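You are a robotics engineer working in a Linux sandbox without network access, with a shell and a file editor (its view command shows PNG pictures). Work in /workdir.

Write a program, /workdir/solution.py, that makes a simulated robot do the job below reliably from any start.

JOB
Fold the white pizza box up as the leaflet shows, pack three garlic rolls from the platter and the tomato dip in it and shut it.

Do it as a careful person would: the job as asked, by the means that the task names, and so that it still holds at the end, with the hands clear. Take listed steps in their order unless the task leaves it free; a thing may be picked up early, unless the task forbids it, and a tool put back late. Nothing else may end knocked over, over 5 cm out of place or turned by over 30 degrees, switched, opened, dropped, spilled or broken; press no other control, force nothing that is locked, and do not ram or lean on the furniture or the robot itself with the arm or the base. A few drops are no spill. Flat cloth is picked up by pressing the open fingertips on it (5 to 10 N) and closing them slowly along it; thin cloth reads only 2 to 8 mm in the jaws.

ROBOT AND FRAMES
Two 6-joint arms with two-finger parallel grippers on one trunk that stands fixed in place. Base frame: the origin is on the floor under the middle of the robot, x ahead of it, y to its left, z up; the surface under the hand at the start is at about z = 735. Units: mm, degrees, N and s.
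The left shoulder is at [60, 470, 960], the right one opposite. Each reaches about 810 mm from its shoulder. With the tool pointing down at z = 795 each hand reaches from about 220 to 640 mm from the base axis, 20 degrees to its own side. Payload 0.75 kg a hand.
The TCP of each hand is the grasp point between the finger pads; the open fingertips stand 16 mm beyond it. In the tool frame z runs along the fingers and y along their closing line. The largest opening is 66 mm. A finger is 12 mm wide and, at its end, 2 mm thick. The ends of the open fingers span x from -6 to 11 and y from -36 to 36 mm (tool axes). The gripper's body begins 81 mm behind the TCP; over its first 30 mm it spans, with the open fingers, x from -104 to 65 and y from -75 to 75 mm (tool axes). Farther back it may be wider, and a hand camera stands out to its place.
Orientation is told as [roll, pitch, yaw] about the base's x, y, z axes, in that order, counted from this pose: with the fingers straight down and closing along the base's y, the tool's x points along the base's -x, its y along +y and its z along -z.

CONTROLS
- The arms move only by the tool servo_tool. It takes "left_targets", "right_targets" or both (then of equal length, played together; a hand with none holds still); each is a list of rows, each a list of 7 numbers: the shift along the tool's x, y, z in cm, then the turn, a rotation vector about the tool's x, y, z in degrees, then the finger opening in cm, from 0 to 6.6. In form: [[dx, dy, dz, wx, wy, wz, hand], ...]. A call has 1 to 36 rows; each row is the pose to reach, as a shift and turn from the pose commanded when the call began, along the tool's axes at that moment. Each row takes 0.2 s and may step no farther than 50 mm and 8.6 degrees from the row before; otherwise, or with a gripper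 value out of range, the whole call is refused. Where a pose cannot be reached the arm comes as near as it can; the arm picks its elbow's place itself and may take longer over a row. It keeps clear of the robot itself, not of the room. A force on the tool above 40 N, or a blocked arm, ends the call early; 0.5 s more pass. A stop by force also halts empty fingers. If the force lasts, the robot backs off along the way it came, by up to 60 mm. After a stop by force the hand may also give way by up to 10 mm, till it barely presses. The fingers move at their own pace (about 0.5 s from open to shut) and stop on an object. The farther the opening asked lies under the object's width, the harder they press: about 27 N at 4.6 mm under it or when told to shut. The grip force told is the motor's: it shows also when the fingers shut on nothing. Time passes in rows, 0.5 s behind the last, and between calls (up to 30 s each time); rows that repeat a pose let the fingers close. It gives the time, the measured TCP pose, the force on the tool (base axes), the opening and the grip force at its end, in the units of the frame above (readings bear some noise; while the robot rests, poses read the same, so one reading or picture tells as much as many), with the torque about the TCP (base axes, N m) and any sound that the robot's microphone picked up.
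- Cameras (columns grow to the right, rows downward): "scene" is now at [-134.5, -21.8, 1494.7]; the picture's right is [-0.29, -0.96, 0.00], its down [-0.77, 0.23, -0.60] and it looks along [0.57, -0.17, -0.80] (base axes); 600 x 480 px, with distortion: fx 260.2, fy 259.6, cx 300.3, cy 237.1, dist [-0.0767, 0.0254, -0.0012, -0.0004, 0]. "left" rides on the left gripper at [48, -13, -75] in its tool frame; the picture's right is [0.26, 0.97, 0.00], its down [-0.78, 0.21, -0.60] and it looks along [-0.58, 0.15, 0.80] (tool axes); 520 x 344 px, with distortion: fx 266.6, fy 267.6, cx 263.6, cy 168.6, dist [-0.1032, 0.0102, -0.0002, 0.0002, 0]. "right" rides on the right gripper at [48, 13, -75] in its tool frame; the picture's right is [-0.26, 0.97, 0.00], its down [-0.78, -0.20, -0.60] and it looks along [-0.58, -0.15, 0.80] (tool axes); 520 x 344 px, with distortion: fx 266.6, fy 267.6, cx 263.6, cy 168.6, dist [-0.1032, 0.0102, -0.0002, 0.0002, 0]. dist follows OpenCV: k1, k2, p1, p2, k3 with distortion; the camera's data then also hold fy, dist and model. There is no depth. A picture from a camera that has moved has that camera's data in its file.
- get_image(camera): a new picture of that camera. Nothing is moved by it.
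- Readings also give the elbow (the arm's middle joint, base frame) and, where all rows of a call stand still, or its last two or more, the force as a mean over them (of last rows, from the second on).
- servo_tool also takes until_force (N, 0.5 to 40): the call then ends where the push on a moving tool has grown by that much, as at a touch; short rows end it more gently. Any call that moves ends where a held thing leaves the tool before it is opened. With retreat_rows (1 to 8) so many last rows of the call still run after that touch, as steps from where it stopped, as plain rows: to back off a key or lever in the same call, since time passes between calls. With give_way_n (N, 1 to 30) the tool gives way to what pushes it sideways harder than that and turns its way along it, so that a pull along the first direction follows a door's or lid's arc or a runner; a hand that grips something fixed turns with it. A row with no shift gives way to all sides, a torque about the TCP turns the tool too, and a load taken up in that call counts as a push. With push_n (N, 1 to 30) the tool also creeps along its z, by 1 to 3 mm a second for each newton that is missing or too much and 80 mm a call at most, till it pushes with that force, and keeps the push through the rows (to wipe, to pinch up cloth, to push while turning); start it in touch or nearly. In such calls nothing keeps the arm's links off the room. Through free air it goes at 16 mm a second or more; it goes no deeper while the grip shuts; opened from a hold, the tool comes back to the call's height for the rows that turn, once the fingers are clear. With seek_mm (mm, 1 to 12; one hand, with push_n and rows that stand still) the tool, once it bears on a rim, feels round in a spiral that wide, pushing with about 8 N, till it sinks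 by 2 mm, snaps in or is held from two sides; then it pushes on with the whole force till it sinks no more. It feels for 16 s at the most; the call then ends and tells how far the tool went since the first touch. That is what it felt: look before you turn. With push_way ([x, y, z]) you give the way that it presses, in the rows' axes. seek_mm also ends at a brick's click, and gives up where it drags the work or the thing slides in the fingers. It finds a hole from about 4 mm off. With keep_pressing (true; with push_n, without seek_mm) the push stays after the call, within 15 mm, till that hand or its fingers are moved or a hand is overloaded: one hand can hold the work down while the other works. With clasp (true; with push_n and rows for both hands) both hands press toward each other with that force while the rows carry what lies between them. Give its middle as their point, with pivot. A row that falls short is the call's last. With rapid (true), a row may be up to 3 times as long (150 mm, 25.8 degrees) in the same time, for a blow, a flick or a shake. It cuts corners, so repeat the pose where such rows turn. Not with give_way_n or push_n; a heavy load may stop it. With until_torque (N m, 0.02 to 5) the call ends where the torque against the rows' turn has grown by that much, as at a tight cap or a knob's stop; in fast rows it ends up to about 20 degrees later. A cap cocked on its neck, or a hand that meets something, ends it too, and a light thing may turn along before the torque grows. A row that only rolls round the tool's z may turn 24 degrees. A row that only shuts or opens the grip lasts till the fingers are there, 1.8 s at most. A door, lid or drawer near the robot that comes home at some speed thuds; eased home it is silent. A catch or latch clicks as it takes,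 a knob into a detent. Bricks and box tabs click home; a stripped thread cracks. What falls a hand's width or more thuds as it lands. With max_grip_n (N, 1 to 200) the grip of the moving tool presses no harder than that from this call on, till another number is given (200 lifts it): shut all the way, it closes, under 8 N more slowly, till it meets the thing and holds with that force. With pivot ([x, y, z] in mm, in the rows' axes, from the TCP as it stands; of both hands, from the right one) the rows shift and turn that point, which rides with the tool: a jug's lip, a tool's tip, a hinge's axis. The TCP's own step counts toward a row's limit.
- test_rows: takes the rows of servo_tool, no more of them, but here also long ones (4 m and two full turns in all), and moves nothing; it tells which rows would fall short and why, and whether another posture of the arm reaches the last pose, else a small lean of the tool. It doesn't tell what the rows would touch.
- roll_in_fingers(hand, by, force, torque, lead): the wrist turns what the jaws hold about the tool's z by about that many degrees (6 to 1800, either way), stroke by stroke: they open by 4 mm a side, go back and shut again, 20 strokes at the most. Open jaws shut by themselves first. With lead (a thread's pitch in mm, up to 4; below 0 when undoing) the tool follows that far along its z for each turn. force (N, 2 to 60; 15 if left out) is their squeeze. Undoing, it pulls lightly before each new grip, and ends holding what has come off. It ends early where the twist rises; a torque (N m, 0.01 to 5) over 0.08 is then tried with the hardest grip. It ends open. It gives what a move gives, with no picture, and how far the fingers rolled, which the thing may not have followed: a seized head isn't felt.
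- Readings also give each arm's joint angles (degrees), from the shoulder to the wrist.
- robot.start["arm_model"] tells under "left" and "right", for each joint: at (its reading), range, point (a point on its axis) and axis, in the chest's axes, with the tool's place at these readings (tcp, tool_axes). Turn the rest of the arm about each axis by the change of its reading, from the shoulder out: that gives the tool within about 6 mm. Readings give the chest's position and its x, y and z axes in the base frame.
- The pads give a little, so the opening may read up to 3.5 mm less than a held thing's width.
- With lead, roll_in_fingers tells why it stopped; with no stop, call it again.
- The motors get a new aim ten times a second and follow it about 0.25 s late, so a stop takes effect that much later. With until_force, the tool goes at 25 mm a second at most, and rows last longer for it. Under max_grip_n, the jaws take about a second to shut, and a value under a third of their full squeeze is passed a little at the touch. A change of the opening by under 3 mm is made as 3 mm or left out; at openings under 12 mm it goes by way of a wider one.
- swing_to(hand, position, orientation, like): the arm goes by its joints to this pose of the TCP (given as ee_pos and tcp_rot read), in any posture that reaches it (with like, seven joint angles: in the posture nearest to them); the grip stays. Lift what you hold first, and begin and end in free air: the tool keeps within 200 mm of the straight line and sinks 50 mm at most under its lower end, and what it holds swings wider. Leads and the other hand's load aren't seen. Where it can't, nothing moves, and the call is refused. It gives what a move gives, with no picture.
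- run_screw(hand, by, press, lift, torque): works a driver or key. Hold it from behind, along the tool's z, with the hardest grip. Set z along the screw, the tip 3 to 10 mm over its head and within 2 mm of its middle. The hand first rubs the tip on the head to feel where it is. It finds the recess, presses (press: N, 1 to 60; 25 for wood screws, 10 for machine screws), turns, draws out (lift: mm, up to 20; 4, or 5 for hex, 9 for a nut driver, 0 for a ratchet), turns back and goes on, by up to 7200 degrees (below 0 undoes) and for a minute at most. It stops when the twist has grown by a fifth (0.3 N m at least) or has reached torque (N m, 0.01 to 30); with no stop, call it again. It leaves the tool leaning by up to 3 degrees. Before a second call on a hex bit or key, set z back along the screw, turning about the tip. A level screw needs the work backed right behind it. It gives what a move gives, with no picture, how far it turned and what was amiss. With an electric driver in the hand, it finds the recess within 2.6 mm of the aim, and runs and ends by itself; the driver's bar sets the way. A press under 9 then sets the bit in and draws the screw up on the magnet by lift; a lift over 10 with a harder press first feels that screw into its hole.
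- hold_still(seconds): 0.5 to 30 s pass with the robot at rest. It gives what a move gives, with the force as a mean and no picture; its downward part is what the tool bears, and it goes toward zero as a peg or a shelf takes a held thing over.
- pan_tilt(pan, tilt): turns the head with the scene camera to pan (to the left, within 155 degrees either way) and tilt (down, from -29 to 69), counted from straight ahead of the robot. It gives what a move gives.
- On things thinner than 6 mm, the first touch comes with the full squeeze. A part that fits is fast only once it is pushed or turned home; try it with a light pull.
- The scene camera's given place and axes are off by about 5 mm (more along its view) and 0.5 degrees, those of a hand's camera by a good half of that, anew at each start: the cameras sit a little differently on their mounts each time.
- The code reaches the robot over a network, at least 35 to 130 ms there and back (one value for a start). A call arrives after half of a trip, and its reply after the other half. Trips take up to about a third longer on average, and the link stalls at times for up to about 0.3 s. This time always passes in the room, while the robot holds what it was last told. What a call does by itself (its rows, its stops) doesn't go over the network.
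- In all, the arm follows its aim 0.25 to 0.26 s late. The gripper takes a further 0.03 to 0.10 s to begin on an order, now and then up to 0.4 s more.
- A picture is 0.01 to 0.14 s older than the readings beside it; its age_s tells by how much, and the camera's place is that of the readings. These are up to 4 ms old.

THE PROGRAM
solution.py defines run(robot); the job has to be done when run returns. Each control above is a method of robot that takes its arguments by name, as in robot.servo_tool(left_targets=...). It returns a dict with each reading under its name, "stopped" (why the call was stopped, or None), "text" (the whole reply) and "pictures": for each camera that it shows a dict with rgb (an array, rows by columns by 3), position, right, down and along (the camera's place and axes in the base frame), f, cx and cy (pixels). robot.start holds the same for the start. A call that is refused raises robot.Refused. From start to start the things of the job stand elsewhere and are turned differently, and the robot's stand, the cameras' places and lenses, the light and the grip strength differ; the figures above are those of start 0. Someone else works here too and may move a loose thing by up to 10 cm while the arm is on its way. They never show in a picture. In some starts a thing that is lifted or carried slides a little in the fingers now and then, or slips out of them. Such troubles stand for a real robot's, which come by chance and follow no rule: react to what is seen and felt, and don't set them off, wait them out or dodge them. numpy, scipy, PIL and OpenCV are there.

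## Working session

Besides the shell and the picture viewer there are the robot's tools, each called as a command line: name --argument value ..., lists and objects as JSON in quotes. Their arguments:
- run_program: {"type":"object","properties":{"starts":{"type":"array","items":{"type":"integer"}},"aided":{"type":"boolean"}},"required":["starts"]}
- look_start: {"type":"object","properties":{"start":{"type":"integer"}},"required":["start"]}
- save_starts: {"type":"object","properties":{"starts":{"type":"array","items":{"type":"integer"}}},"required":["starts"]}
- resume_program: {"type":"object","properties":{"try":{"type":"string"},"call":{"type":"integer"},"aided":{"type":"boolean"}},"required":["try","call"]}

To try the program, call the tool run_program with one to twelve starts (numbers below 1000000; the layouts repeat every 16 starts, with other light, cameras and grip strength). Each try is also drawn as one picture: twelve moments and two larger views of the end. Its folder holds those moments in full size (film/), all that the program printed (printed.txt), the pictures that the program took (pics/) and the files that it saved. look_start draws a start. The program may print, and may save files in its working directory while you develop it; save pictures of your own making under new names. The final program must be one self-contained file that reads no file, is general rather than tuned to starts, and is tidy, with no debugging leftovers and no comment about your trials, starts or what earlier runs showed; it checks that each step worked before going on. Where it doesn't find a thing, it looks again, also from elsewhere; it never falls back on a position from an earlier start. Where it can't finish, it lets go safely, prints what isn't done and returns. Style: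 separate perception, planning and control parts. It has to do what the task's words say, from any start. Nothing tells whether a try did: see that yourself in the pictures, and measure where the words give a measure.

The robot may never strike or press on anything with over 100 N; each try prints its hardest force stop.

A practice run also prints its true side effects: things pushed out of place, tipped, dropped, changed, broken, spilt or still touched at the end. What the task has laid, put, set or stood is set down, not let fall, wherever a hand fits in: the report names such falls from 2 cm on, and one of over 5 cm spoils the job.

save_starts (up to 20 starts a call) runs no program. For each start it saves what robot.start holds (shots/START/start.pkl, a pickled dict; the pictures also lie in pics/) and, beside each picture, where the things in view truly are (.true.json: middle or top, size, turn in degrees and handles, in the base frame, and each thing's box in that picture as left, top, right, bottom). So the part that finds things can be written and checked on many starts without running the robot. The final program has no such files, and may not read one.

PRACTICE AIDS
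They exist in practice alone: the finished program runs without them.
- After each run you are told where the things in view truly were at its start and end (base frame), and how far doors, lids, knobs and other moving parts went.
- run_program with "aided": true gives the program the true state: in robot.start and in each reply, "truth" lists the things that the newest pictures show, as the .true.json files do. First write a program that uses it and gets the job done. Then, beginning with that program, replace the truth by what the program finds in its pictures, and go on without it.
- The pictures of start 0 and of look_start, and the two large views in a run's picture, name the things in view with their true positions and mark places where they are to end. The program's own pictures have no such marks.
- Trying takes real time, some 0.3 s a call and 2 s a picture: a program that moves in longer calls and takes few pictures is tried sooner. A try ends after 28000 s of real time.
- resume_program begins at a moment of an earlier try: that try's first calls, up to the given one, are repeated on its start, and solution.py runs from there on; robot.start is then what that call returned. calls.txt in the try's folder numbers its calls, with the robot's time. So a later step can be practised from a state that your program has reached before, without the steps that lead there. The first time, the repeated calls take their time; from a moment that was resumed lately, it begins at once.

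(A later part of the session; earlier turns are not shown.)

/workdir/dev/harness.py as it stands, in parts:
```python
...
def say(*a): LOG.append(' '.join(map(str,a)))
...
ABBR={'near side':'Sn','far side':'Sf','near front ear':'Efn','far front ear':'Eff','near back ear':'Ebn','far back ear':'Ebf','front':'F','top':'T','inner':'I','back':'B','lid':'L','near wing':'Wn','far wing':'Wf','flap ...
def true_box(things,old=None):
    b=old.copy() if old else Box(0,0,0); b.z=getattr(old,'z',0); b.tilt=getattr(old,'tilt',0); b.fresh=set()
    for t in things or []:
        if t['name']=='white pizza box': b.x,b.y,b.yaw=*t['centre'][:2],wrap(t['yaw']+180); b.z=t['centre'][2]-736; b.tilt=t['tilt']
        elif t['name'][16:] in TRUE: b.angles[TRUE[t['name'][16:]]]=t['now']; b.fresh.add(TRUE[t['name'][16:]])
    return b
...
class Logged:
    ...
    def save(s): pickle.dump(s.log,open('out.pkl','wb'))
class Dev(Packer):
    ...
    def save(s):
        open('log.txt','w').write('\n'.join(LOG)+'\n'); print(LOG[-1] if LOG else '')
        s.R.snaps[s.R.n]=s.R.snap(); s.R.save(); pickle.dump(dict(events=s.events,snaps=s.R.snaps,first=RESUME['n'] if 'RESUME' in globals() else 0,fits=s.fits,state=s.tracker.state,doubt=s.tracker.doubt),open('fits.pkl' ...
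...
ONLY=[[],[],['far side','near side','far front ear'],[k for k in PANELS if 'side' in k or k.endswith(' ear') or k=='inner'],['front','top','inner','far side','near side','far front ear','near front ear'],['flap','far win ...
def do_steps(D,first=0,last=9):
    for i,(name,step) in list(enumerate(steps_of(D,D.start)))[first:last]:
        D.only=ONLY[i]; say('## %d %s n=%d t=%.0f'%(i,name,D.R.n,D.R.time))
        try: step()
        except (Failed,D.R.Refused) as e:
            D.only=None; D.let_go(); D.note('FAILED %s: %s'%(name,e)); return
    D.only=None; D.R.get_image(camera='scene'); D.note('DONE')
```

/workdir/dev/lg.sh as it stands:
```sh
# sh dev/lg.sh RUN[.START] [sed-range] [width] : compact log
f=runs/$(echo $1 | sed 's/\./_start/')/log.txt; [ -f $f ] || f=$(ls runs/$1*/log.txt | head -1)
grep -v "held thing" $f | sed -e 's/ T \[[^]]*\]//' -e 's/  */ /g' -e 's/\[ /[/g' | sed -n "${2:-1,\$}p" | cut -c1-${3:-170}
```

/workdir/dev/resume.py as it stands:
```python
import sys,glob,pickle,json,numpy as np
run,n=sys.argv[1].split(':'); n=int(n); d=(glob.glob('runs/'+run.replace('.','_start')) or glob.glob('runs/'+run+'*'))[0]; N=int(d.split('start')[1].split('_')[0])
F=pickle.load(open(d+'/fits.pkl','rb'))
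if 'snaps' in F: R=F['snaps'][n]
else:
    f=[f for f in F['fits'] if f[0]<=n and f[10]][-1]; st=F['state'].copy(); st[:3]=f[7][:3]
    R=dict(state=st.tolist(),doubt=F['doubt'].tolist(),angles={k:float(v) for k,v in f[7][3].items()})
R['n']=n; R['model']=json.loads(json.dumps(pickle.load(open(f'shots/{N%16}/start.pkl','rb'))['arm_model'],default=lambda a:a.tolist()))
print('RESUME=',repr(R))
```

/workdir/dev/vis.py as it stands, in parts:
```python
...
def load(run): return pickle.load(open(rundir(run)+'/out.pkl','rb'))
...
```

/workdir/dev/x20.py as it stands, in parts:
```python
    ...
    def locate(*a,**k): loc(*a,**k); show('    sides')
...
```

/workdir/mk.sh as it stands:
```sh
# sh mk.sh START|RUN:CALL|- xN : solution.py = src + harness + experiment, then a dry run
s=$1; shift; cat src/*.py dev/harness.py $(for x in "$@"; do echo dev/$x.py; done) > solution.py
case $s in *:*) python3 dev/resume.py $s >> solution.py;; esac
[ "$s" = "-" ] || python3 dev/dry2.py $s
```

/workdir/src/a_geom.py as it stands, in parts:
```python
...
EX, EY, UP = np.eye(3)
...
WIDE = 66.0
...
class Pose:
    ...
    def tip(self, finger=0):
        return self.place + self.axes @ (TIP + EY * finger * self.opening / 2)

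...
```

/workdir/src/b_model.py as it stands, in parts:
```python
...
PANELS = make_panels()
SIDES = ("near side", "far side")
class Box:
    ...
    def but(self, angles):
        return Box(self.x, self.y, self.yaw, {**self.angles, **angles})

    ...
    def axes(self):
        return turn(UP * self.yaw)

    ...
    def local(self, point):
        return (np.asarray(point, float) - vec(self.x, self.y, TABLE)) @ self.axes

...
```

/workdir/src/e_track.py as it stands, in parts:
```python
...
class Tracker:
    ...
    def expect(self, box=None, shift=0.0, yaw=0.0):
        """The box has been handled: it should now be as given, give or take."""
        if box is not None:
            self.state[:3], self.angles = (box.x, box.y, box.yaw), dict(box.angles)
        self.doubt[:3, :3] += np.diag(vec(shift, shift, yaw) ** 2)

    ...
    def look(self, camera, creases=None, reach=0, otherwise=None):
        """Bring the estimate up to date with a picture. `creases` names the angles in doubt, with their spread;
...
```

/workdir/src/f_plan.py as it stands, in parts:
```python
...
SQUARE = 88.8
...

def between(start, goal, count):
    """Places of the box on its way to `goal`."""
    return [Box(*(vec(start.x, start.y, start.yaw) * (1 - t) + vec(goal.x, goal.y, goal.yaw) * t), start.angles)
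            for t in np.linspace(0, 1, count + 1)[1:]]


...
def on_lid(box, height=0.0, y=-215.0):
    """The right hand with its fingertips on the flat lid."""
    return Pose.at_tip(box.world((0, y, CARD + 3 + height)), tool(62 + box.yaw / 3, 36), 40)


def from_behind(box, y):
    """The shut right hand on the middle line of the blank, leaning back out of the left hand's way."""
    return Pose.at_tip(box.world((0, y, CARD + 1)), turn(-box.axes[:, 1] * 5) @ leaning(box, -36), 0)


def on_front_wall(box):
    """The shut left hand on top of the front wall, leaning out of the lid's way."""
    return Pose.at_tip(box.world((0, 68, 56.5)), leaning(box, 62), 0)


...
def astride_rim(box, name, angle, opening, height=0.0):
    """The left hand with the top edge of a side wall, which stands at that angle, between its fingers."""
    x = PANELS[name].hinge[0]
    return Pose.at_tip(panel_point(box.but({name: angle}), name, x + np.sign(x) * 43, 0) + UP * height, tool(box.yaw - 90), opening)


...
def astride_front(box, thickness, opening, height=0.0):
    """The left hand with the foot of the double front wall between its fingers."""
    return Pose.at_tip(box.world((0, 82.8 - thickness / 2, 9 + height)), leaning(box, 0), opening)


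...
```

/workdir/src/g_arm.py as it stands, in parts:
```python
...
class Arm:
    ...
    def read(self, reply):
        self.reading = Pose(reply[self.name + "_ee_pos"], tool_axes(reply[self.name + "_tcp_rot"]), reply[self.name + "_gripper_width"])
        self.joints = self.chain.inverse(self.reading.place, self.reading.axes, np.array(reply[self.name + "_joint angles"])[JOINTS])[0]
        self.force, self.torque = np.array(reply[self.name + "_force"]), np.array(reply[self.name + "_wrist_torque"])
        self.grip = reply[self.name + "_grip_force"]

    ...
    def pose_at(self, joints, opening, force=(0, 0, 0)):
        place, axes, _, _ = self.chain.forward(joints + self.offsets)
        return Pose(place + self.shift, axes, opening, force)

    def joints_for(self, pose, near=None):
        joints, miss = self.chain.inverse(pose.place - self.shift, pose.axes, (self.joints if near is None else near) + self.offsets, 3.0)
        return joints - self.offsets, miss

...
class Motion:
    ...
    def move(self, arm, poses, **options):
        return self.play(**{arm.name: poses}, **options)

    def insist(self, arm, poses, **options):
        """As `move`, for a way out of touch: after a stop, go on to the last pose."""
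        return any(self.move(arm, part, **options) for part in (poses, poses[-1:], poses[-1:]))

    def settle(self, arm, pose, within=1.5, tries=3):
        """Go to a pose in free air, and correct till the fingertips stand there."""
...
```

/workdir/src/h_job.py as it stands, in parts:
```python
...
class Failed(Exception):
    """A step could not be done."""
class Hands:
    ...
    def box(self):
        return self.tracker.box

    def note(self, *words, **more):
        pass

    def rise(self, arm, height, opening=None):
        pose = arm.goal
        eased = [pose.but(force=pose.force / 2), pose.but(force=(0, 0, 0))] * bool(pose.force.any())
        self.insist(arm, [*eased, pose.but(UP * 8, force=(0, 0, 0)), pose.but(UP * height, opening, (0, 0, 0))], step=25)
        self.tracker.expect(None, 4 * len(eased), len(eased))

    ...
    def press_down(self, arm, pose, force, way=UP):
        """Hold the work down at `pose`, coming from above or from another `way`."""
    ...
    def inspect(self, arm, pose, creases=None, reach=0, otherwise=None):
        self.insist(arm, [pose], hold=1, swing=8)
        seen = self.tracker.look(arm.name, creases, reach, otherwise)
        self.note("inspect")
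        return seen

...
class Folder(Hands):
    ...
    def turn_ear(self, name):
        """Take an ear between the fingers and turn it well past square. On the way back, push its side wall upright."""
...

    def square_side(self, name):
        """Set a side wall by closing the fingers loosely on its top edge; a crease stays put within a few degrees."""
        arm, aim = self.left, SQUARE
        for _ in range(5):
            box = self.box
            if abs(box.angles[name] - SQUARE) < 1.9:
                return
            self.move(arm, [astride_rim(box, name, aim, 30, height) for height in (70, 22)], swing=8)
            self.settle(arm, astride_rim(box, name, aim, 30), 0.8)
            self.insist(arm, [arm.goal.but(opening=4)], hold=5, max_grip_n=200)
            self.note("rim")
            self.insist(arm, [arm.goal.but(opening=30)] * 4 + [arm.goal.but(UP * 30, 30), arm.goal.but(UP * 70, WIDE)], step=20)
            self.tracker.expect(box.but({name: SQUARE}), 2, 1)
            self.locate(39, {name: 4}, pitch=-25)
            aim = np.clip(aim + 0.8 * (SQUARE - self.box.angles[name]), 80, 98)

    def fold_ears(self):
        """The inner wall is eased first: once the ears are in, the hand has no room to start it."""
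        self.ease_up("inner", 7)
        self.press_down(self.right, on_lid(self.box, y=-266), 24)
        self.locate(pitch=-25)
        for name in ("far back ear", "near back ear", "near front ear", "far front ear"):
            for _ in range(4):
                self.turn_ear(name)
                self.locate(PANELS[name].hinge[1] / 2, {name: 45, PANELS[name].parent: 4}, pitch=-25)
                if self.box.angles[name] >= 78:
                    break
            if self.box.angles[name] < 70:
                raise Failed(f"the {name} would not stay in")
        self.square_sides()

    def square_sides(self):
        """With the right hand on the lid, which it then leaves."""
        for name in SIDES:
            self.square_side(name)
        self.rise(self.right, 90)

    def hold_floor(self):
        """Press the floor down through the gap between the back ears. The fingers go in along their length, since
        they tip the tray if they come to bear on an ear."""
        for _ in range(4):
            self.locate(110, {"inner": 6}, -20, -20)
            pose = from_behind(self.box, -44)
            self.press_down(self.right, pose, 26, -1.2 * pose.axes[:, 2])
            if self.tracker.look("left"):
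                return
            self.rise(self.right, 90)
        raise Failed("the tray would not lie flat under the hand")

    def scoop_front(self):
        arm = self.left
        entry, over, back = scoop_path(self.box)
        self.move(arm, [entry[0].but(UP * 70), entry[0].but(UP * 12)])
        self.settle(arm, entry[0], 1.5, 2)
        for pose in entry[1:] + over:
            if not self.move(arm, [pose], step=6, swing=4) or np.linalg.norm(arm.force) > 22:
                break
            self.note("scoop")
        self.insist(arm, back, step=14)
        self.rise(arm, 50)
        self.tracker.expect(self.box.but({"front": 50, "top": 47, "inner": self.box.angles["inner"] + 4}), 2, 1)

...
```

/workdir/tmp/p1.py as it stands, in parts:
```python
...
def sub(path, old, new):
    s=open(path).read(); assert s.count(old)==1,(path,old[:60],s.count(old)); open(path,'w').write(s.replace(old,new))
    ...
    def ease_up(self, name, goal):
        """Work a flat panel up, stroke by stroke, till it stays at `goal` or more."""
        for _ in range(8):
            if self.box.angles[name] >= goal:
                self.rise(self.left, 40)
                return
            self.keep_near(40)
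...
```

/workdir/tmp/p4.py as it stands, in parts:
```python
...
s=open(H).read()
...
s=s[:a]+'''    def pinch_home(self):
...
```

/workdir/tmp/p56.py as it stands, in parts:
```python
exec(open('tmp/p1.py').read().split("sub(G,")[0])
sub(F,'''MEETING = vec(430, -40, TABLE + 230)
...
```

```bash
cd /workdir; sh dev/lg.sh 056.97
```

```text
start est 92.5 81.0 true 91.9 0.0
195 368s rim tip [-89 4 44] F [2 -3 -1] g 4/0 | (409,182,11) Sn=88
198 373s inspect fit 171 0.93 d(-7,3,0) !Ebn=94 | (409,182,11) Sn=88
 sides est 89.3 80.7 true 88.5 0.0
203 382s rim tip [77 3 44] F [2 -2 -2] g 4/1 | (409,182,11) Sf=87 Sn~88
206 387s inspect fit 170 0.95 d(-7,3,0) !Ebn=94 | (409,182,11) Sf~87 Sn=88
 sides est 89.3 87.2 true 88.5 87.2
## 4 fold the front wall and lock the inner wall n=207 t=390
209 391s inspect fit 114 0.83 d(-8,2,0) | (409,183,11) I=10 Sf~87 Eff=88 Sn=88 Efn=88
 sides est 89.3 87.0 true 88.5 87.2
212 398s hold tip [-4 -47 4] F [12 12 23] g 0/26 | (407,181,11) I=10 Sf=87 Eff=88 Sn=90 Efn=88
216 403s scoop fit 123 0.89 d(-7,3,1) !Ebn=94 | (406,180,10) I=10 Sf=87 Eff=88 Sn=90 Efn=88
217 404s scoop tip [-9 162 47] F [2 1 -3] g 66/0 | (406,180,10) F=6 T=3 I=15 Sf=87 Eff=88 Sn=90 Efn=88
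218 406s scoop tip [-8 150 66] F [1 3 -2] g 66/1 | (406,180,10) F=14 T=8 I=21 Sf=87 Eff=88 Sn=90 Efn=88
219 407s scoop tip [-5 136 80] F [-2 4 -3] g 66/0 | (406,180,10) F=27 T=8 I=22 Sf=87 Eff=88 Sn=90 Efn=88
220 408s scoop tip [-4 118 96] F [0 4 -2] g 66/0 | (406,180,10) F=43 T=8 I=22 Sf=87 Eff=88 Sn=90 Efn=88
221 410s scoop tip [-3 97 104] F [0 2 -3] g 66/0 | (406,180,10) F=58 T=8 I=21 Sf=87 Eff=88 Sn=90 Efn=88
222 411s scoop tip [-2 75 109] F [-1 2 -1] g 66/0 | (406,179,10) F=74 T=7 I=20 Sf=87 Eff=88 Sn=90 Efn=89
223 413s scoop tip [-2 54 105] F [-2 2 1] g 66/0 | (406,179,10) F=89 T=6 I=19 Sf=87 Eff=90 Sn=90 Efn=90
224 414s scoop tip [-1 44 100] F [-2 4 6] g 65/0 | (406,179,10) F=90 T=14 I=28 Sf=87 Eff=90 Sn=90 Efn=90
225 415s scoop tip [-1 36 91] F [-3 3 6] g 65/0 | (406,179,10) F=90 T=32 I=31 Sf=87 Eff=90 Sn=90 Efn=90
226 416s scoop tip [-1 31 81] F [-2 2 6] g 65/0 | (406,179,10) F=90 T=54 I=31 Sf=88 Eff=90 Sn=90 Efn=90
227 417s scoop tip [-1 29 65] F [-3 2 5] g 65/0 | (406,179,10) F=90 T=84 I=29 Sf=89 Eff=90 Sn=90 Efn=90
228 418s scoop tip [0 29 58] F [-4 1 5] g 65/0 | (406,179,10) F=90 T=96 I=28 Sf=90 Eff=90 Sn=90 Efn=90
232 424s inspect fit 97 0.78 d(-8,2,1) !Ebn=94 | (406,179,10) F=50 T=47 I=14 Sf=90 Eff~88 Sn=90 Efn=88
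 sides est 89.7 88.7 true 90.2 89.9
235 434s roll tip [-9 132 67] F [-2 1 1] g 58/0 | (406,179,10) F=50 T=47 I=14 Sf=90 Eff=88 Sn=90 Efn=88
236 435s roll tip [-9 107 65] F [-1 1 1] g 58/0 | (406,179,10) F=63 T=54 I=14 Sf=90 Eff=88 Sn=90 Efn=88
237 436s roll tip [-9 90 59] F [-1 2 1] g 58/0 | (406,179,10) F=72 T=61 I=16 Sf=90 Eff=88 Sn=90 Efn=89
238 438s roll tip [-6 72 54] F [-3 2 2] g 50/0 | (406,179,10) F=82 T=69 I=18 Sf=90 Eff=89 Sn=90 Efn=89
239 439s roll tip [-6 66 48] F [-2 1 3] g 50/0 | (406,179,10) F=88 T=77 I=20 Sf=90 Eff=90 Sn=90 Efn=90
240 440s roll tip [-4 66 40] F [-3 1 3] g 50/0 | (406,178,10) F=90 T=87 I=22 Sf=90 Eff=90 Sn=90 Efn=90
241 442s roll tip [-4 66 35] F [-2 2 2] g 46/0 | (406,178,10) F=90 T=94 I=23 Sf=90 Eff=90 Sn=90 Efn=90
242 443s roll tip [-4 68 28] F [1 -1 4] g 42/0 | (406,178,10) F=90 T=97 I=30 Sf=90 Eff=90 Sn=90 Efn=90
243 444s roll tip [-3 74 20] F [-1 0 3] g 38/0 | (406,178,10) F=90 T=97 I=48 Sf=90 Eff=90 Sn=90 Efn=90
244 445s roll tip [-2 72 15] F [0 -2 4] g 33/1 | (406,178,10) F=90 T=97 I=51 Sf=90 Eff=90 Sn=90 Efn=90
245 447s roll tip [-3 74 12] F [-3 2 5] g 28/2 | (406,178,10) F=89 T=97 I=58 Sf=90 Eff=90 Sn=90 Efn=90
246 448s shut tip [-2 75 12] F [-3 2 2] g 26/2 | (406,178,10) F=89 T=97 I=62 Sf=90 Eff=90 Sn=90 Efn=90
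247 449s shut tip [-2 77 13] F [2 -3 2] g 22/12 | (406,178,10) F=89 T=88 I=76 Sf=90 Eff=90 Sn=90 Efn=90
248 451s shut tip [-2 81 13] F [0 0 2] g 13/13 | (406,178,10) F=90 T=70 I=104 Sf=90 Eff=90 Sn=90 Efn=90
249 452s shut tip [-2 83 13] F [1 -3 -1] g 8/33 | (406,178,10) F=90 T=69 I=111 Sf=90 Eff=90 Sn=90 Efn=90
250 454s shut tip [-2 83 13] F [1 -3 -1] g 8/33 | (406,178,10) F=90 T=69 I=111 Sf=90 Eff=90 Sn=90 Efn=90
252 457s sink tip [-2 83 13] F [3 -4 -2] g 9/6 | (406,178,10) F=90 T=72 I=108 Sf=90 Eff=90 Sn=90 Efn=90
253 458s sink tip [-2 83 13] F [4 -5 2] g 9/6 | (406,178,10) F=90 T=75 I=106 Sf=90 Eff=90 Sn=90 Efn=90
254 460s sink tip [-2 83 13] F [3 -5 2] g 9/6 | (406,178,10) F=90 T=75 I=105 Sf=90 Eff=90 Sn=90 Efn=90
255 461s sink tip [-3 83 13] F [5 -6 4] g 9/6 | (406,178,10) F=90 T=76 I=104 Sf=90 Eff=90 Sn=90 Efn=90
 SOUND 259 heard: click, click
260 470s hold tip [-7 71 54] F [-1 0 30] g 0/24 | (405,178,10) F=90 T=94 I=86 Sf=90 Eff=90 Sn=90 Efn=90
264 477s DONE tip [-8 70 123] F [1 0 -2] g 66/0 | (406,179,10) F=90 T=94 I=86 Sf=90 Eff=90 Ebf=88 Sn=90 Efn=90 Ebn=85
```

```bash
cd /workdir && cat > tmp/s2.py <<'EOF'
exec(open('dev/vis.py').read())
for run in sys.argv[1:]:
    log=load(run); t=None; last=None
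    for i,(name,k,r,st) in enumerate(log):
        t=true_box(r.get('truth'),t); s=' '.join(st or [])
        if 'hold_floor' in s or 'scoop_front:' in s and last and 'hold_floor' in last or 'DONE' in s or i==len(log)-1:
            a=t.angles
            print(run,i,s[:60].ljust(60),'(%.1f %.1f %.1f z%.1f t%.1f)'%(t.x,t.y,t.yaw,t.z,t.tilt),' '.join('%s%s%.1f'%(ABBR[n],'=' if n in t.fresh else '~',a[n]) for n in ('near side','far side','near back ear','far back ear')),r.get('right_force'))
        last=s
EOF
python3 tmp/s2.py 056.97 054.97 054.105 050.57 049.49
```

```text
056.97 20 press_down:1291 hold_floor:1631 fold_front:1684 do_steps:208 (409.0 183.0 11.0 z1.0 t0.0) Sn=88.5 Sf=87.2 Ebn=87.6 Ebf=87.8 [-2.6, -3.8, 1.7]
056.97 21 press_down:1296 hold_floor:1631 fold_front:1684 do_steps:208 (408.0 183.0 11.0 z0.0 t0.0) Sn=90.2 Sf=87.2 Ebn=85.2 Ebf=87.8 [2.8, 2.8, 15.0]
056.97 22 press_down:1297 hold_floor:1631 fold_front:1684 do_steps:208 (407.0 181.0 11.0 z0.0 t0.0) Sn=90.3 Sf=87.2 Ebn=85.1 Ebf=87.8 [9.0, 14.0, 23.1]
056.97 74 do_steps:2084 run:2094 run:2072 <module>:74                  (406.0 179.0 10.0 z1.0 t0.0) Sn=90.1 Sf=89.9 Ebn=85.1 Ebf=87.8 None
054.97 201 press_down:1273 hold_floor:1594 fold_front:1647 do_steps:203 (409.0 183.0 11.0 z1.0 t0.0) Sn=91.9 Sf=90.0 Ebn=87.6 Ebf=87.8 [-4.1, -5.2, 1.5]
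054.97 202 press_down:1278 hold_floor:1594 fold_front:1647 do_steps:203 (408.0 181.0 11.0 z0.0 t0.0) Sn=92.0 Sf=90.0 Ebn=87.5 Ebf=87.8 [3.3, 3.2, 16.0]
054.97 203 press_down:1279 hold_floor:1594 fold_front:1647 do_steps:203 (408.0 180.0 10.0 z0.0 t0.0) Sn=92.0 Sf=90.0 Ebn=87.2 Ebf=87.8 [10.2, 14.7, 25.9]
054.97 258 do_steps:2041 run:2043 run:2029 <module>:74                  (407.0 178.0 10.0 z1.0 t0.0) Sn=91.4 Sf=90.0 Ebn=85.4 Ebf=87.8 None
054.105 211 press_down:1273 hold_floor:1594 fold_front:1647 do_steps:203 (396.0 189.0 6.0 z1.0 t0.0) Sn=90.6 Sf=90.1 Ebn=87.8 Ebf=88.4 [-4.1, -5.9, 1.1]
054.105 212 press_down:1278 hold_floor:1594 fold_front:1647 do_steps:203 (396.0 189.0 6.0 z0.0 t0.0) Sn=90.6 Sf=90.1 Ebn=87.8 Ebf=88.4 [2.2, 1.7, 15.8]
054.105 213 press_down:1279 hold_floor:1594 fold_front:1647 do_steps:203 (396.0 189.0 6.0 z0.0 t0.0) Sn=90.6 Sf=90.1 Ebn=87.8 Ebf=88.4 [7.8, 11.9, 24.6]
054.105 269 do_steps:2041 run:2043 run:2029 <module>:74                  (395.0 187.0 6.0 z1.0 t0.0) Sn=90.5 Sf=90.0 Ebn=87.8 Ebf=88.4 None
050.57 3 press_down:1244 hold_floor:1565 fold_front:1618 do_steps:197 (415.0 207.0 6.0 z1.0 t0.0) Sn=91.9 Sf=89.6 Ebn=87.9 Ebf=89.2 [1.4, 1.4, 1.3]
050.57 4 press_down:1249 hold_floor:1565 fold_front:1618 do_steps:197 (411.0 207.0 5.0 z0.0 t0.0) Sn=91.9 Sf=89.6 Ebn=87.9 Ebf=89.2 [4.3, 4.9, 12.9]
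050.57 5 press_down:1250 hold_floor:1565 fold_front:1618 do_steps:197 (411.0 207.0 5.0 z0.0 t0.0) Sn=92.0 Sf=89.6 Ebn=86.1 Ebf=89.2 [8.2, 10.5, 26.9]
050.57 60 do_steps:1977 run:1980 run:1965 <module>:74                  (409.0 206.0 5.0 z1.0 t0.0) Sn=90.6 Sf=90.0 Ebn=86.1 Ebf=89.1 None
049.49 3 press_down:1244 hold_floor:1565 fold_front:1618 do_steps:197 (414.0 191.0 11.0 z1.0 t0.0) Sn=91.9 Sf=87.0 Ebn=88.1 Ebf=87.1 [0.0, 0.9, 0.7]
049.49 4 press_down:1249 hold_floor:1565 fold_front:1618 do_steps:197 (412.0 191.0 11.0 z0.0 t0.0) Sn=92.0 Sf=87.0 Ebn=88.3 Ebf=87.1 [5.5, 2.4, 15.6]
049.49 5 press_down:1250 hold_floor:1565 fold_front:1618 do_steps:197 (412.0 190.0 11.0 z0.0 t0.0) Sn=92.0 Sf=87.0 Ebn=88.1 Ebf=87.1 [9.5, 14.0, 26.2]
049.49 59 do_steps:1977 run:1980 run:1965 <module>:74                  (410.0 188.0 11.0 z0.0 t0.0) Sn=91.4 Sf=90.0 Ebn=88.1 Ebf=87.1 None
```

```bash
cd /workdir && grep -n "def finger_lumps" -A22 src/c_vision.py; grep -n "def arm_lumps" -A14 src/c_vision.py; ls runs/056_start97/pics runs/056_start97/film; cat dev/vis.py | head -60
```

```text
316:def finger_lumps(hand, holding):
317-    """Convex lumps round a hand's fingers, and round what they hold."""
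318-    shape = [(x, y, z) for z, xs, ys in ((15.6, (-1.5, 8.5), (0, 2.5)), (-55, (-13, 26), (0, 30)), (-81, (-20, 26), (0, 34))) for x in xs for y in ys]
319-    lumps = [(np.array(shape) + EY * hand.opening / 2) * (1, f, 1) for f in (-1, 1)] + [np.r_[CUBE * (16, 16, 13), np.eye(3) * (25, 25, 17), np.eye(3) * (-25, -25, -17)] + (3, 0, 4)] * holding
320-    return [lump @ hand.axes.T + hand.place for lump in lumps]
321-
322-
323-def arm_lumps(hand, joints):
324-    """Rough lumps round a hand and the arm through these points."""
325-    body = CUBE * (95, 85, 70) + (-15, 0, -130)
326-    return [*finger_lumps(hand, False), body @ hand.axes.T + hand.place,
327-            *(np.r_[CUBE * 55 + a, CUBE * 55 + b] for a, b in zip(joints, joints[1:]))]
328-
329-
330-def camera_shift(view, hand):
331-    """How far a hand camera sits from its given place (tool axes), from its own fingers; and how clear they are."""
332-    points, directions = finger_outline(hand.opening)
333-    points, directions = points @ hand.axes.T + hand.place, directions @ hand.axes.T
334-    pixels = view.project(points)
335-    normals = (view.project(points + 0.1 * directions) - pixels)[:, ::-1] * (1, -1)
336-    normals /= np.linalg.norm(normals, axis=1)[:, None]
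337-    image = np.log(cv2.GaussianBlur(view.rgb.mean(2), (0, 0), 0.8) + 25)
338-    best = np.zeros(3)
323:def arm_lumps(hand, joints):
324-    """Rough lumps round a hand and the arm through these points."""
325-    body = CUBE * (95, 85, 70) + (-15, 0, -130)
326-    return [*finger_lumps(hand, False), body @ hand.axes.T + hand.place,
327-            *(np.r_[CUBE * 55 + a, CUBE * 55 + b] for a, b in zip(joints, joints[1:]))]
328-
329-
330-def camera_shift(view, hand):
331-    """How far a hand camera sits from its given place (tool axes), from its own fingers; and how clear they are."""
332-    points, directions = finger_outline(hand.opening)
333-    points, directions = points @ hand.axes.T + hand.place, directions @ hand.axes.T
334-    pixels = view.project(points)
335-    normals = (view.project(points + 0.1 * directions) - pixels)[:, ::-1] * (1, -1)
336-    normals /= np.linalg.norm(normals, axis=1)[:, None]
337-    image = np.log(cv2.GaussianBlur(view.rgb.mean(2), (0, 0), 0.8) + 25)
runs/056_start97/film:
00_0s.png
01_24s.png
02_48s.png
03_71s.png
04_95s.png
05_120s.png
06_164s.png
07_209s.png
08_263s.png
09_330s.png
10_408s.png
11_477s.png

runs/056_start97/pics:
229_left.json
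229_left.png
238_left.json
238_left.png
247_left.json
247_left.png
250_left.json
250_left.png
254_left.json
254_left.png
274_left.json
274_left.png
308_scene.json
308_scene.png
import sys,pickle,json,glob,time
for f in sorted(glob.glob("src/*.py"))+["dev/harness.py"]: exec(compile(open(f).read(),f,"exec"))
from PIL import Image
def rundir(run): return (glob.glob('runs/'+run.replace('.','_start')) or sorted(glob.glob(f'runs/{run}*')))[-1]
def load(run): return pickle.load(open(rundir(run)+'/out.pkl','rb'))
def draw(view,box,s=1.5,txt='',crop=None,flip=False):
    im=(255*(view.rgb/255)**.75).astype(np.uint8); im=cv2.resize(im,None,fx=s,fy=s,interpolation=cv2.INTER_CUBIC)
    if box is not None:
        S=Sight(box,view); uv=(view.project(S.points)+.5)*s-.5
        for m,c in((S.outline,(255,0,0)),(S.dark,(0,200,0)),(S.rim,(0,80,255))):
            for u,v in uv[m]:
                if abs(u)<5000 and abs(v)<5000: cv2.circle(im,(int(u*16),int(v*16)),14,c,-1,cv2.LINE_AA,4)
    if crop: im=np.ascontiguousarray(im[int(crop[1]*s):int(crop[3]*s),int(crop[0]*s):int(crop[2]*s)])
    if flip: im=np.ascontiguousarray(im[::-1,::-1])
    cv2.putText(im,txt,(3,14),0,.5,(255,255,0)); return im
def sheet(ims,n,name='tmp/a.jpg'):
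    H=max(i.shape[0] for i in ims); W=max(i.shape[1] for i in ims); ims=[np.pad(i,((0,H-i.shape[0]),(0,W-i.shape[1]),(0,0))) for i in ims]
    while len(ims)%n: ims.append(ims[0]*0)
    Image.fromarray(np.vstack([np.hstack(ims[i:i+n]) for i in range(0,len(ims),n)])).save(name,quality=88)
```

```bash
cd /workdir && python3 - <<'EOF'
from PIL import Image
a=Image.open('runs/056_start97/pics/254_left.png').convert('RGB').resize((1300,860),Image.BICUBIC)
a.save('tmp/a.jpg',quality=90)
print(Image.open('runs/056_start97/film/10_408s.png').size)
EOF
```

```text
(640, 400)
```

View /workdir/tmp/a.jpg

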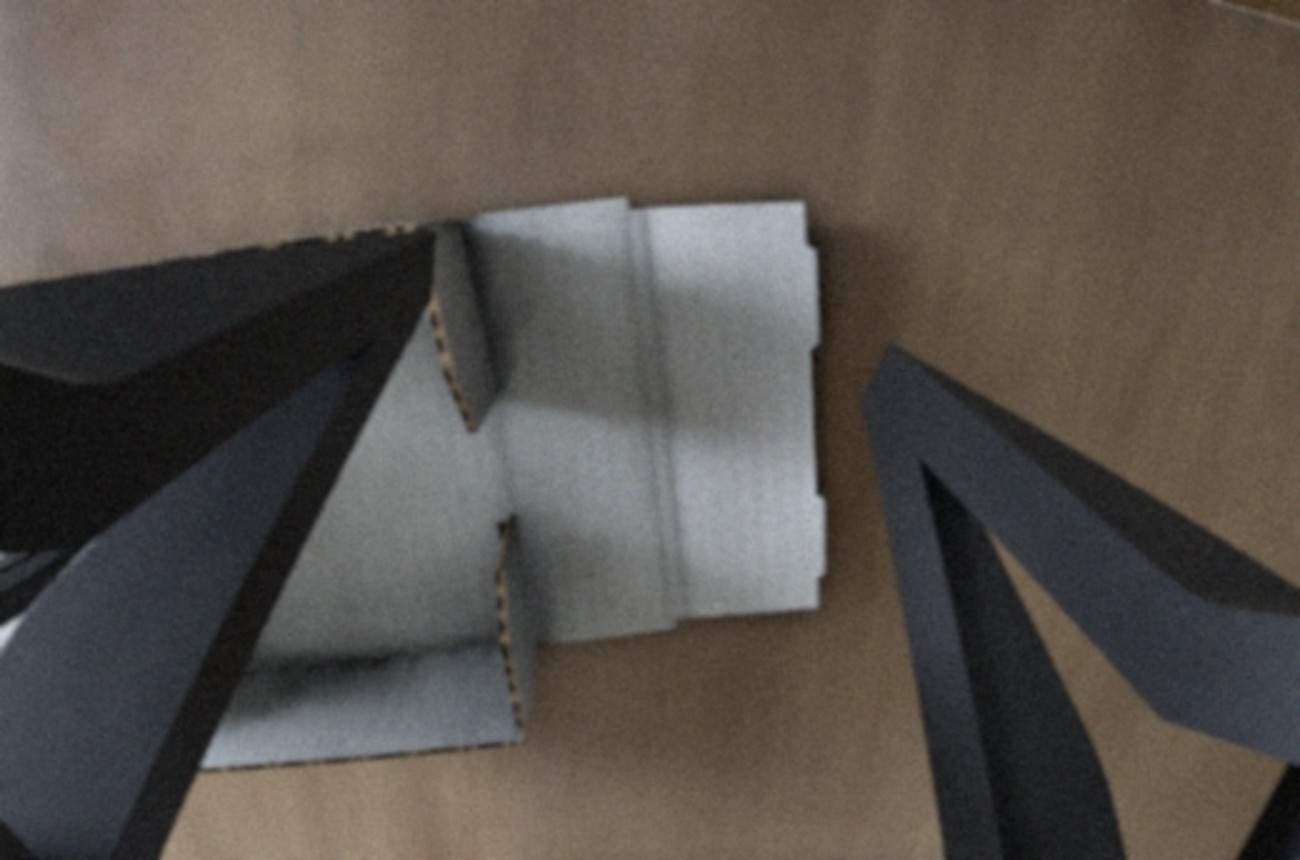

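View /workdir/runs/056_start97/film/10_408s.png

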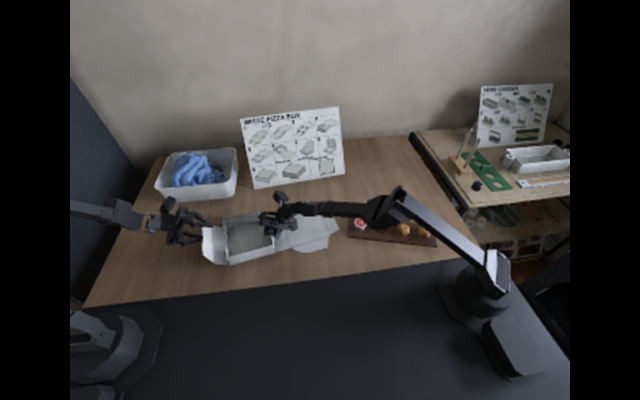

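```bash
cd /workdir && cat > dev/x21.py <<'EOF'
@guarded
def run(D):
    D.only=['near side','far side']
    def show(tag):
        t=D.R.truth; say(tag,'(%.0f %.0f %.0f z%.0f t%.0f)'%(t.x,t.y,t.yaw,t.z,t.tilt),' '.join('%s%s%.1f'%(ABBR[n],'=' if n in t.fresh else '~',t.angles[n]) for n in (*SIDES,'near back ear','far back ear')),'tip',D.box.local(D.right.pose.tip()),'F',D.box.axes.T@D.right.force)
    D.square_sides()
    D.locate(110, {"inner": 6}, -20, -20)
    for dx in (7,11,3,15,-1,19):
        pose=from_behind(D.box,-44)
        before=D.box.local(D.right.pose_at(D.right.joints_for(pose)[0],0).tip()); j=D.right.joints_for(pose)[0]
        say('seen',D.inspect(D.right,pose.but(-pose.axes[:,2]*108,WIDE)),'shift by the look',D.box.local(D.right.pose_at(j,0).tip())-before)
        show('before')
        pose=from_behind(D.box,-44).but(D.box.axes[:,0]*dx)
        D.press_down(D.right,pose,26,-1.2*pose.axes[:,2]); show('dx %d'%dx)
        D.tracker.look('left'); D.note('left')
        D.rise(D.right,90); show('after')
EOF
sh mk.sh 054.97:190 x21 2>&1 | grep -i "left\|dry\|error"
```

```text
dry ok 46 calls
```

resume_program --try "054_start97" --call 190 --aided true

```text
start 97: the program ran to its end; ended at 440 s after 59 calls; force stops 0; side effects: none; picture: runs/057_start97/film.png
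truly, at the start (base frame, mm): white pizza box middle [381.0, 103.0, 736.0], turned -139.0 degrees; garlic roll middle [331.0, -466.0, 760.0], turned -107.0 degrees; white pizza box inside top [382.0, 101.0, 738.0], turned -139.0 degrees; garlic roll middle [354.0, -389.0, 760.0], turned -67.0 degrees; garlic roll middle [377.0, -312.0, 760.0], turned -27.0 degrees; tomato dip middle [400.0, -236.0, 760.0], turned -17.0 degrees; white pizza box right side middle [299.0, 32.0, 736.0], turned to -0.0 degrees (shut 90.0, open 0.0); white pizza box right back ear middle [369.0, -49.0, 736.0], turned to 0.0 degrees (shut 90.0, open 0.0); white pizza box back wall middle [451.0, 20.0, 736.0], turned to -0.0 degrees (shut 90.0, open 0.0); white pizza box right front ear middle [229.0, 114.0, 736.0], turned to -0.0 degrees (shut 90.0, open 0.0); white pizza box right lid wing middle [447.0, -124.0, 736.0], turned to 0.0 degrees (shut 90.0, open 0.0); white pizza box front wall middle [311.0, 185.0, 736.0], turned to -0.0 degrees (shut 90.0, open 0.0); white pizza box lid middle [518.0, -58.0, 736.0], turned to 0.0 degrees (shut 90.0, open 0.0); white pizza box left side middle [463.0, 173.0, 736.0], turned to -0.0 degrees (shut 90.0, open 0.0); white pizza box left back ear middle [533.0, 91.0, 736.0], turned to 0.0 degrees (shut 90.0, open 0.0); white pizza box wall top middle [291.0, 208.0, 736.0], turned to -0.0 degrees (shut 90.0, open 0.0)
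truly, at the end (base frame, mm): white pizza box middle [416.0, 198.0, 737.0], turned -168.0 degrees; garlic roll middle [331.0, -466.0, 760.0], turned -107.0 degrees; white pizza box inside top [416.0, 197.0, 738.0], turned -168.0 degrees; garlic roll middle [354.0, -389.0, 760.0], turned -67.0 degrees; garlic roll middle [377.0, -312.0, 760.0], turned -27.0 degrees; tomato dip middle [400.0, -236.0, 760.0], turned -17.0 degrees; white pizza box left back ear middle [483.0, 132.0, 763.0], turned to 88.1 degrees (shut 90.0, open 0.0); white pizza box right back ear middle [382.0, 109.0, 762.0], turned to 86.6 degrees (shut 90.0, open 0.0); white pizza box right front ear middle [349.0, 265.0, 762.0], turned to 87.6 degrees (shut 90.0, open 0.0); white pizza box left side middle [496.0, 215.0, 763.0], turned to 90.1 degrees (shut 90.0, open 0.0); white pizza box back wall middle [439.0, 92.0, 737.0], turned to 0.0 degrees (shut 90.0, open 0.0); white pizza box right side middle [337.0, 181.0, 763.0], turned to 91.9 degrees (shut 90.0, open 0.0); white pizza box front wall middle [393.0, 304.0, 737.0], turned to 0.0 degrees (shut 90.0, open 0.0); white pizza box wall top middle [387.0, 333.0, 737.0], turned to 0.2 degrees (shut 90.0, open 0.0); white pizza box inner wall middle [381.0, 362.0, 741.0], turned to 10.3 degrees (shut 90.0, open 0.0); white pizza box left front ear middle [450.0, 287.0, 763.0], turned to 87.6 degrees (shut 90.0, open 0.0)
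truly, parts that move: white pizza box right side turns from 90 (shut) to 0 (open) degrees: -0 at the start, -0 to 92 on the way, 91.9 at the end; white pizza box right back ear turns from 90 (shut) to 0 (open) degrees: 0 at the start, 0 to 88.1 on the way, 86.6 at the end; white pizza box back wall turns from 90 (shut) to 0 (open) degrees: -0 at the start, -0 to 2.8 on the way, 0 at the end; white pizza box right front ear turns from 90 (shut) to 0 (open) degrees: -0 at the start, -0 to 87.7 on the way, 87.6 at the end; white pizza box right lid wing turns from 90 (shut) to 0 (open) degrees: 0 at the start, 0 to 0.2 on the way, 0.2 at the end; white pizza box front wall turns from 90 (shut) to 0 (open) degrees: -0 at the start, -0.2 to 0.1 on the way, 0 at the end; white pizza box lid turns from 90 (shut) to 0 (open) degrees: 0 at the start, -0.1 to 0.1 on the way, -0 at the end; white pizza box left side turns from 90 (shut) to 0 (open) degrees: -0 at the start, -0 to 92 on the way, 90.1 at the end
after (416 198 12 z1 t0) Sn=91.9 Sf=90.1 Ebn=86.6 Ebf=88.1 tip [ 32.8 -52.8 120.2] F [ 0.5 -1.2 -1.5]
```

```bash
cd /workdir; sh dev/lg.sh 057.97
```

```text
193 366s rim tip [-89 6 43] F [-1 1 0] g 4/0 | (409,182,11) Sn=89
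196 372s inspect fit 161 0.88 d(-7,3,0) !Ebn=94 | (409,182,11) Sn=89
201 380s rim tip [75 7 46] F [1 0 0] g 4/0 | (409,182,11) Sf=89 Sn~89
204 386s inspect fit 164 0.91 d(-7,3,0) !Ebn=94 | (409,182,11) Sf~89 Sn=89
207 390s inspect fit 114 0.86 d(-8,2,0) | (409,183,11) Sf~89 Sn=89
209 393s inspect fit 77 0.90 d(-8,2,0) | (409,183,11) Sf=89 Sn=89
seen True shift by the look [0. -0.5 -0.1]
before (409 183 11 z1 t0) Sn=89.4 Sf=89.1 Ebn=87.6 Ebf=87.8 tip [-4.9 -104.4 105.1] F [-4.8 -4.1 0.3]
212 397s hold tip [2 -46 4] F [9 9 28] g 0/26 | (409,183,11) Sf=89 Sn=90
dx 7 (409 183 11 z0 t0) Sn=90.0 Sf=89.1 Ebn=87.6 Ebf=87.8 tip [10. -49.6 4.4] F [9.2 8.6 27.6]
213 397s left fit 113 0.86 d(-8,2,0) | (409,183,11) Sf=89 Sn=90
after (409 182 11 z1 t0) Sn=89.9 Sf=89.1 Ebn=87.6 Ebf=87.8 tip [10.9 -48.7 91.5] F [3.3 1.9 -1. ]
216 401s inspect fit 88 0.97 d(-9,3,0) | (409,182,11) Sf~89 Sn=90
seen True shift by the look [0.8 -0.6 0.2]
before (409 182 11 z1 t0) Sn=89.9 Sf~89.1 Ebn=87.6 Ebf=87.8 tip [-5.3 -112.2 85.7] F [2.9 1.9 -1.9]
219 405s hold tip [5 -45 5] F [10 11 25] g 0/25 | (409,183,11) Sf=89 Sn=90
dx 11 (409 183 11 z0 t0) Sn=89.9 Sf=89.1 Ebn=87.6 Ebf=87.9 tip [13.1 -49.6 4.6] F [10. 10.6 24.7]
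220 405s left fit 113 0.86 d(-8,2,0) | (409,183,11) Sf=89 Sn=90
after (408 182 11 z1 t0) Sn=89.9 Sf=89.1 Ebn=87.6 Ebf=87.9 tip [12.2 -48.6 90.1] F [0.4 -1.1 -1.9]
223 409s inspect fit 89 0.98 d(-8,4,0) | (408,182,11) Sf~89 Sn=90
seen True shift by the look [0.7 -1.1 0. ]
before (408 182 11 z1 t0) Sn=89.9 Sf~89.1 Ebn=87.6 Ebf=87.9 tip [-4.8 -113.8 85.3] F [4.4 3.5 -2.1]
226 413s hold tip [-1 -42 4] F [11 10 23] g 0/26 | (407,182,10) Sf=89 Sn=90
dx 3 (407 182 10 z0 t0) Sn=90.2 Sf=89.1 Ebn=87.9 Ebf=87.9 tip [4. -47.7 4.2] F [10.8 9.8 23.1]
227 413s left fit 116 0.87 d(-8,3,1) | (407,182,10) Sf=89 Sn=90
after (408 183 10 z1 t0) Sn=89.9 Sf=89.1 Ebn=87.7 Ebf=87.9 tip [5.7 -45.2 91.4] F [0.2 -0.4 -1.1]
230 417s inspect fit 87 0.97 d(-9,4,1) | (408,183,10) Sf~89 Sn=90
seen True shift by the look [-0.7 -1.9 -0. ]
before (408 183 10 z1 t0) Sn=89.9 Sf~89.1 Ebn=87.7 Ebf=87.9 tip [-6.6 -111. 88.8] F [5.7 4.3 -2.1]
233 421s hold tip [10 -50 30] F [9 9 28] g 0/26 | (415,194,11 z2 t1) Sf=92 Sn=90
dx 15 (415 194 11 z2 t1) Sn=89.9 Sf=92.0 Ebn=87.6 Ebf=90.0 tip [26.3 -46.6 29.6] F [9.1 8.5 28. ]
234 421s left fit 67 0.45 REJECTED d(-16,-7,-0) | (415,194,11 z2 t1) Sf=92 Sn=90
after (415 194 11 z1 t0) Sn=89.9 Sf=90.1 Ebn=87.6 Ebf=88.6 tip [25.5 -46. 113.3] F [-0.6 -0.9 -2.5]
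237 425s inspect fit 88 0.93 d(-9,3,1) | (415,194,11) Sf~90 Sn=90
seen True shift by the look [-9.4 -8.5 0. ]
before (415 194 11 z1 t0) Sn=89.9 Sf~90.1 Ebn=87.6 Ebf=88.6 tip [-20.5 -120.2 82.3] F [2. 1.8 -1.9]
 SHORT 240 ['press_down:1297', 'run:2098', 'run:2072'] right an: row 3 (row 3: joint 2 at its end (1 is at the shoulder); short by 7.0 mm and 1.0 
240 429s hold tip [1 -46 7] F [7 6 26] g 0/26 | (412,193,11 z4 t3) Sf=90 Sn=92
dx -1 (412 193 11 z4 t3) Sn=92.0 Sf=90.0 Ebn=88.0 Ebf=88.6 tip [5.4 -51.8 6.9] F [7.5 5.9 26.1]
241 429s left fit 43 0.29 REJECTED d(-6,4,1) | (412,193,11 z5 t3) Sf=90 Sn=92
after (409 188 11 z1 t0) Sn=91.9 Sf=89.9 Ebn=86.6 Ebf=88.6 tip [10.2 -50.9 107.9] F [0.9 0.5 -2. ]
244 433s inspect fit 78 0.92 d(-8,6,1) !Ebn=93 | (409,188,11) Sf=90 Sn=92
seen True shift by the look [5.5 2.3 0.1]
before (409 188 11 z1 t0) Sn=91.9 Sf=89.9 Ebn=86.6 Ebf=88.6 tip [5.5 -109.1 103.1] F [-4.9 -4. 1.5]
247 438s hold tip [21 -50 35] F [4 3 26] g 0/26 | (416,198,12 z2 t1) Sf=92 Sn=92
dx 19 (416 198 12 z2 t1) Sn=91.9 Sf=92.0 Ebn=86.6 Ebf=88.8 tip [36. -48.9 34.9] F [3.7 3.4 26.3]
248 438s left fit 100 0.65 d(-11,1,-1) !Ebn=93 | (416,198,12 z2 t1) Sf=92 Sn=92
after (416 198 12 z1 t0) Sn=91.9 Sf=90.1 Ebn=86.6 Ebf=88.1 tip [32.8 -52.8 120.2] F [0.5 -1.2 -1.5]
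```

```bash
cd /workdir && cat > tmp/p58.py <<'EOF'
exec(open('tmp/p1.py').read().split("sub(G,")[0])
sub(F,'''def on_front_wall(box):
''','''def between_ears(box, back=0.0):
    """That hand on the floor of the tray, or `back` from it along its fingers. These widen to one side, so their
    tips stand off the middle when they pass midway between the back ears."""
    pose = from_behind(box, -44)
    return pose.but(box.axes[:, 0] * 7 - pose.axes[:, 2] * back)


def on_front_wall(box):
''')
old=open(H).read(); a=old.index('    def square_side(self, name):'); b=old.index('    def scoop_front(self):')
sub(H,old[a:b],'''    def fold_ears(self):
        """The inner wall is eased first: once the ears are in, the hand has no room to start it."""
        self.ease_up("inner", 7)
        self.press_down(self.right, on_lid(self.box, y=-266), 24)
        self.locate(pitch=-25)
        for name in ("far back ear", "near back ear", "near front ear", "far front ear"):
            for _ in range(4):
                self.turn_ear(name)
                self.locate(PANELS[name].hinge[1] / 2, {name: 45, PANELS[name].parent: 4}, pitch=-25)
                if self.box.angles[name] >= 78:
                    break
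            if self.box.angles[name] < 70:
                raise Failed(f"the {name} would not stay in")
        self.rise(self.right, 90)

    def set_side(self, name, angle):
        """Close the fingers loosely on a side wall's top edge: within a few degrees, a crease stays where it is left."""
        arm, box = self.left, self.box
        self.move(arm, [astride_rim(box, name, angle, 30, height) for height in (70, 22)], swing=8)
        self.settle(arm, astride_rim(box, name, angle, 30), 0.8)
        self.insist(arm, [arm.goal.but(opening=4)], hold=5, max_grip_n=200)
        self.note("rim")
        self.insist(arm, [arm.goal.but(opening=30)] * 4 + [arm.goal.but(UP * 30, 30), arm.goal.but(UP * 70, WIDE)], step=20)
        self.tracker.expect(box.but({name: SQUARE}), 2, 1)

    def square_sides(self):
        self.locate(39, dict.fromkeys(SIDES, 4), pitch=-25)
        askew = [name for name in SIDES if not is_square(self.box, name)]
        if not askew:
            return
        self.press_down(self.right, on_lid(self.box, y=-266), 24)
        self.tracker.look("left")
        for name in askew:
            aim = SQUARE
            for _ in range(5):
                self.set_side(name, aim)
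                self.locate(39, {name: 4}, pitch=-25)
                if is_square(self.box, name):
                    break
                aim = np.clip(aim + 0.8 * (SQUARE - self.box.angles[name]), 80, 98)
        self.rise(self.right, 90)

    def hold_floor(self):
        """Press the floor down through the gap between the back ears. The fingers go in along their length, since
        they tilt a side wall or the whole tray if they come to bear on an ear."""
        arm = self.right
        for attempt in range(5):
            self.square_sides()
            self.locate(110, {"inner": 6}, -20, -20)
            self.inspect(arm, between_ears(self.box, 108).but(opening=WIDE))
            pose, above = between_ears(self.box), between_ears(self.box, 72)
            self.move(arm, [above], hold=1, max_grip_n=200)
            self.settle(arm, above, 1.2, 2)
            self.press_down(arm, pose, 26, (above.place - pose.place) / 90)
            flat = self.tracker.look("left") and self.box.local(arm.pose.tip())[2] < 15
            self.note("held")
            if flat and (attempt > 1 or all(is_square(self.box, name, 2.9) for name in SIDES)):
                return
            self.rise(arm, 90)
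        raise Failed("the tray would not lie flat under the hand")

''')
sub(F,'''def between(start, goal, count):''','''def is_square(box, side, within=1.9):
    return abs(box.angles[side] - SQUARE) < within


def between(start, goal, count):''')
sub(H,'''                self.rise(self.right, 90)
                self.press_down(self.right, on_lid(self.box, y=-266), 24)
                self.locate(39, dict.fromkeys(SIDES, 4), pitch=-25)
                self.square_sides()
                self.hold_floor()
''','''                self.rise(self.right, 90)
                self.hold_floor()
''')
EOF
python3 tmp/p58.py && cat > dev/x22.py <<'EOF'
@guarded
def run(D):
    D.only=ONLY[4]
    def show(tag):
        t=D.R.truth; say(tag,'(%.0f %.0f %.0f z%.0f t%.0f)'%(t.x,t.y,t.yaw,t.z,t.tilt),' '.join('%s%s%.1f/%.1f'%(ABBR[n],'=' if n in t.fresh else '~',t.angles[n],D.box.angles[n]) for n in (*SIDES,'near back ear','far back ear')),'tip',D.box.local(D.right.pose.tip()))
    D.rise(D.right,90)
    hold=D.hold_floor
    def held(): hold(); show('HELD')
    D.hold_floor=held
    pinch=D.pinch_home; n=[0]
    def spoil():
        n[0]+=1
        if n[0]>1: return pinch()
        for thickness, opening in ((26, 26), (21, 19), (17, 13)): D.move(D.left,[astride_front(D.box,thickness,opening)],step=12,hold=3); D.note('part')
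        return False
    D.pinch_home=spoil
    do_steps(D,4,5)
EOF
sh mk.sh 054.97:190 x22 2>&1 | grep -i "left\|dry\|error"
```

```text
dry ok 261 calls
```

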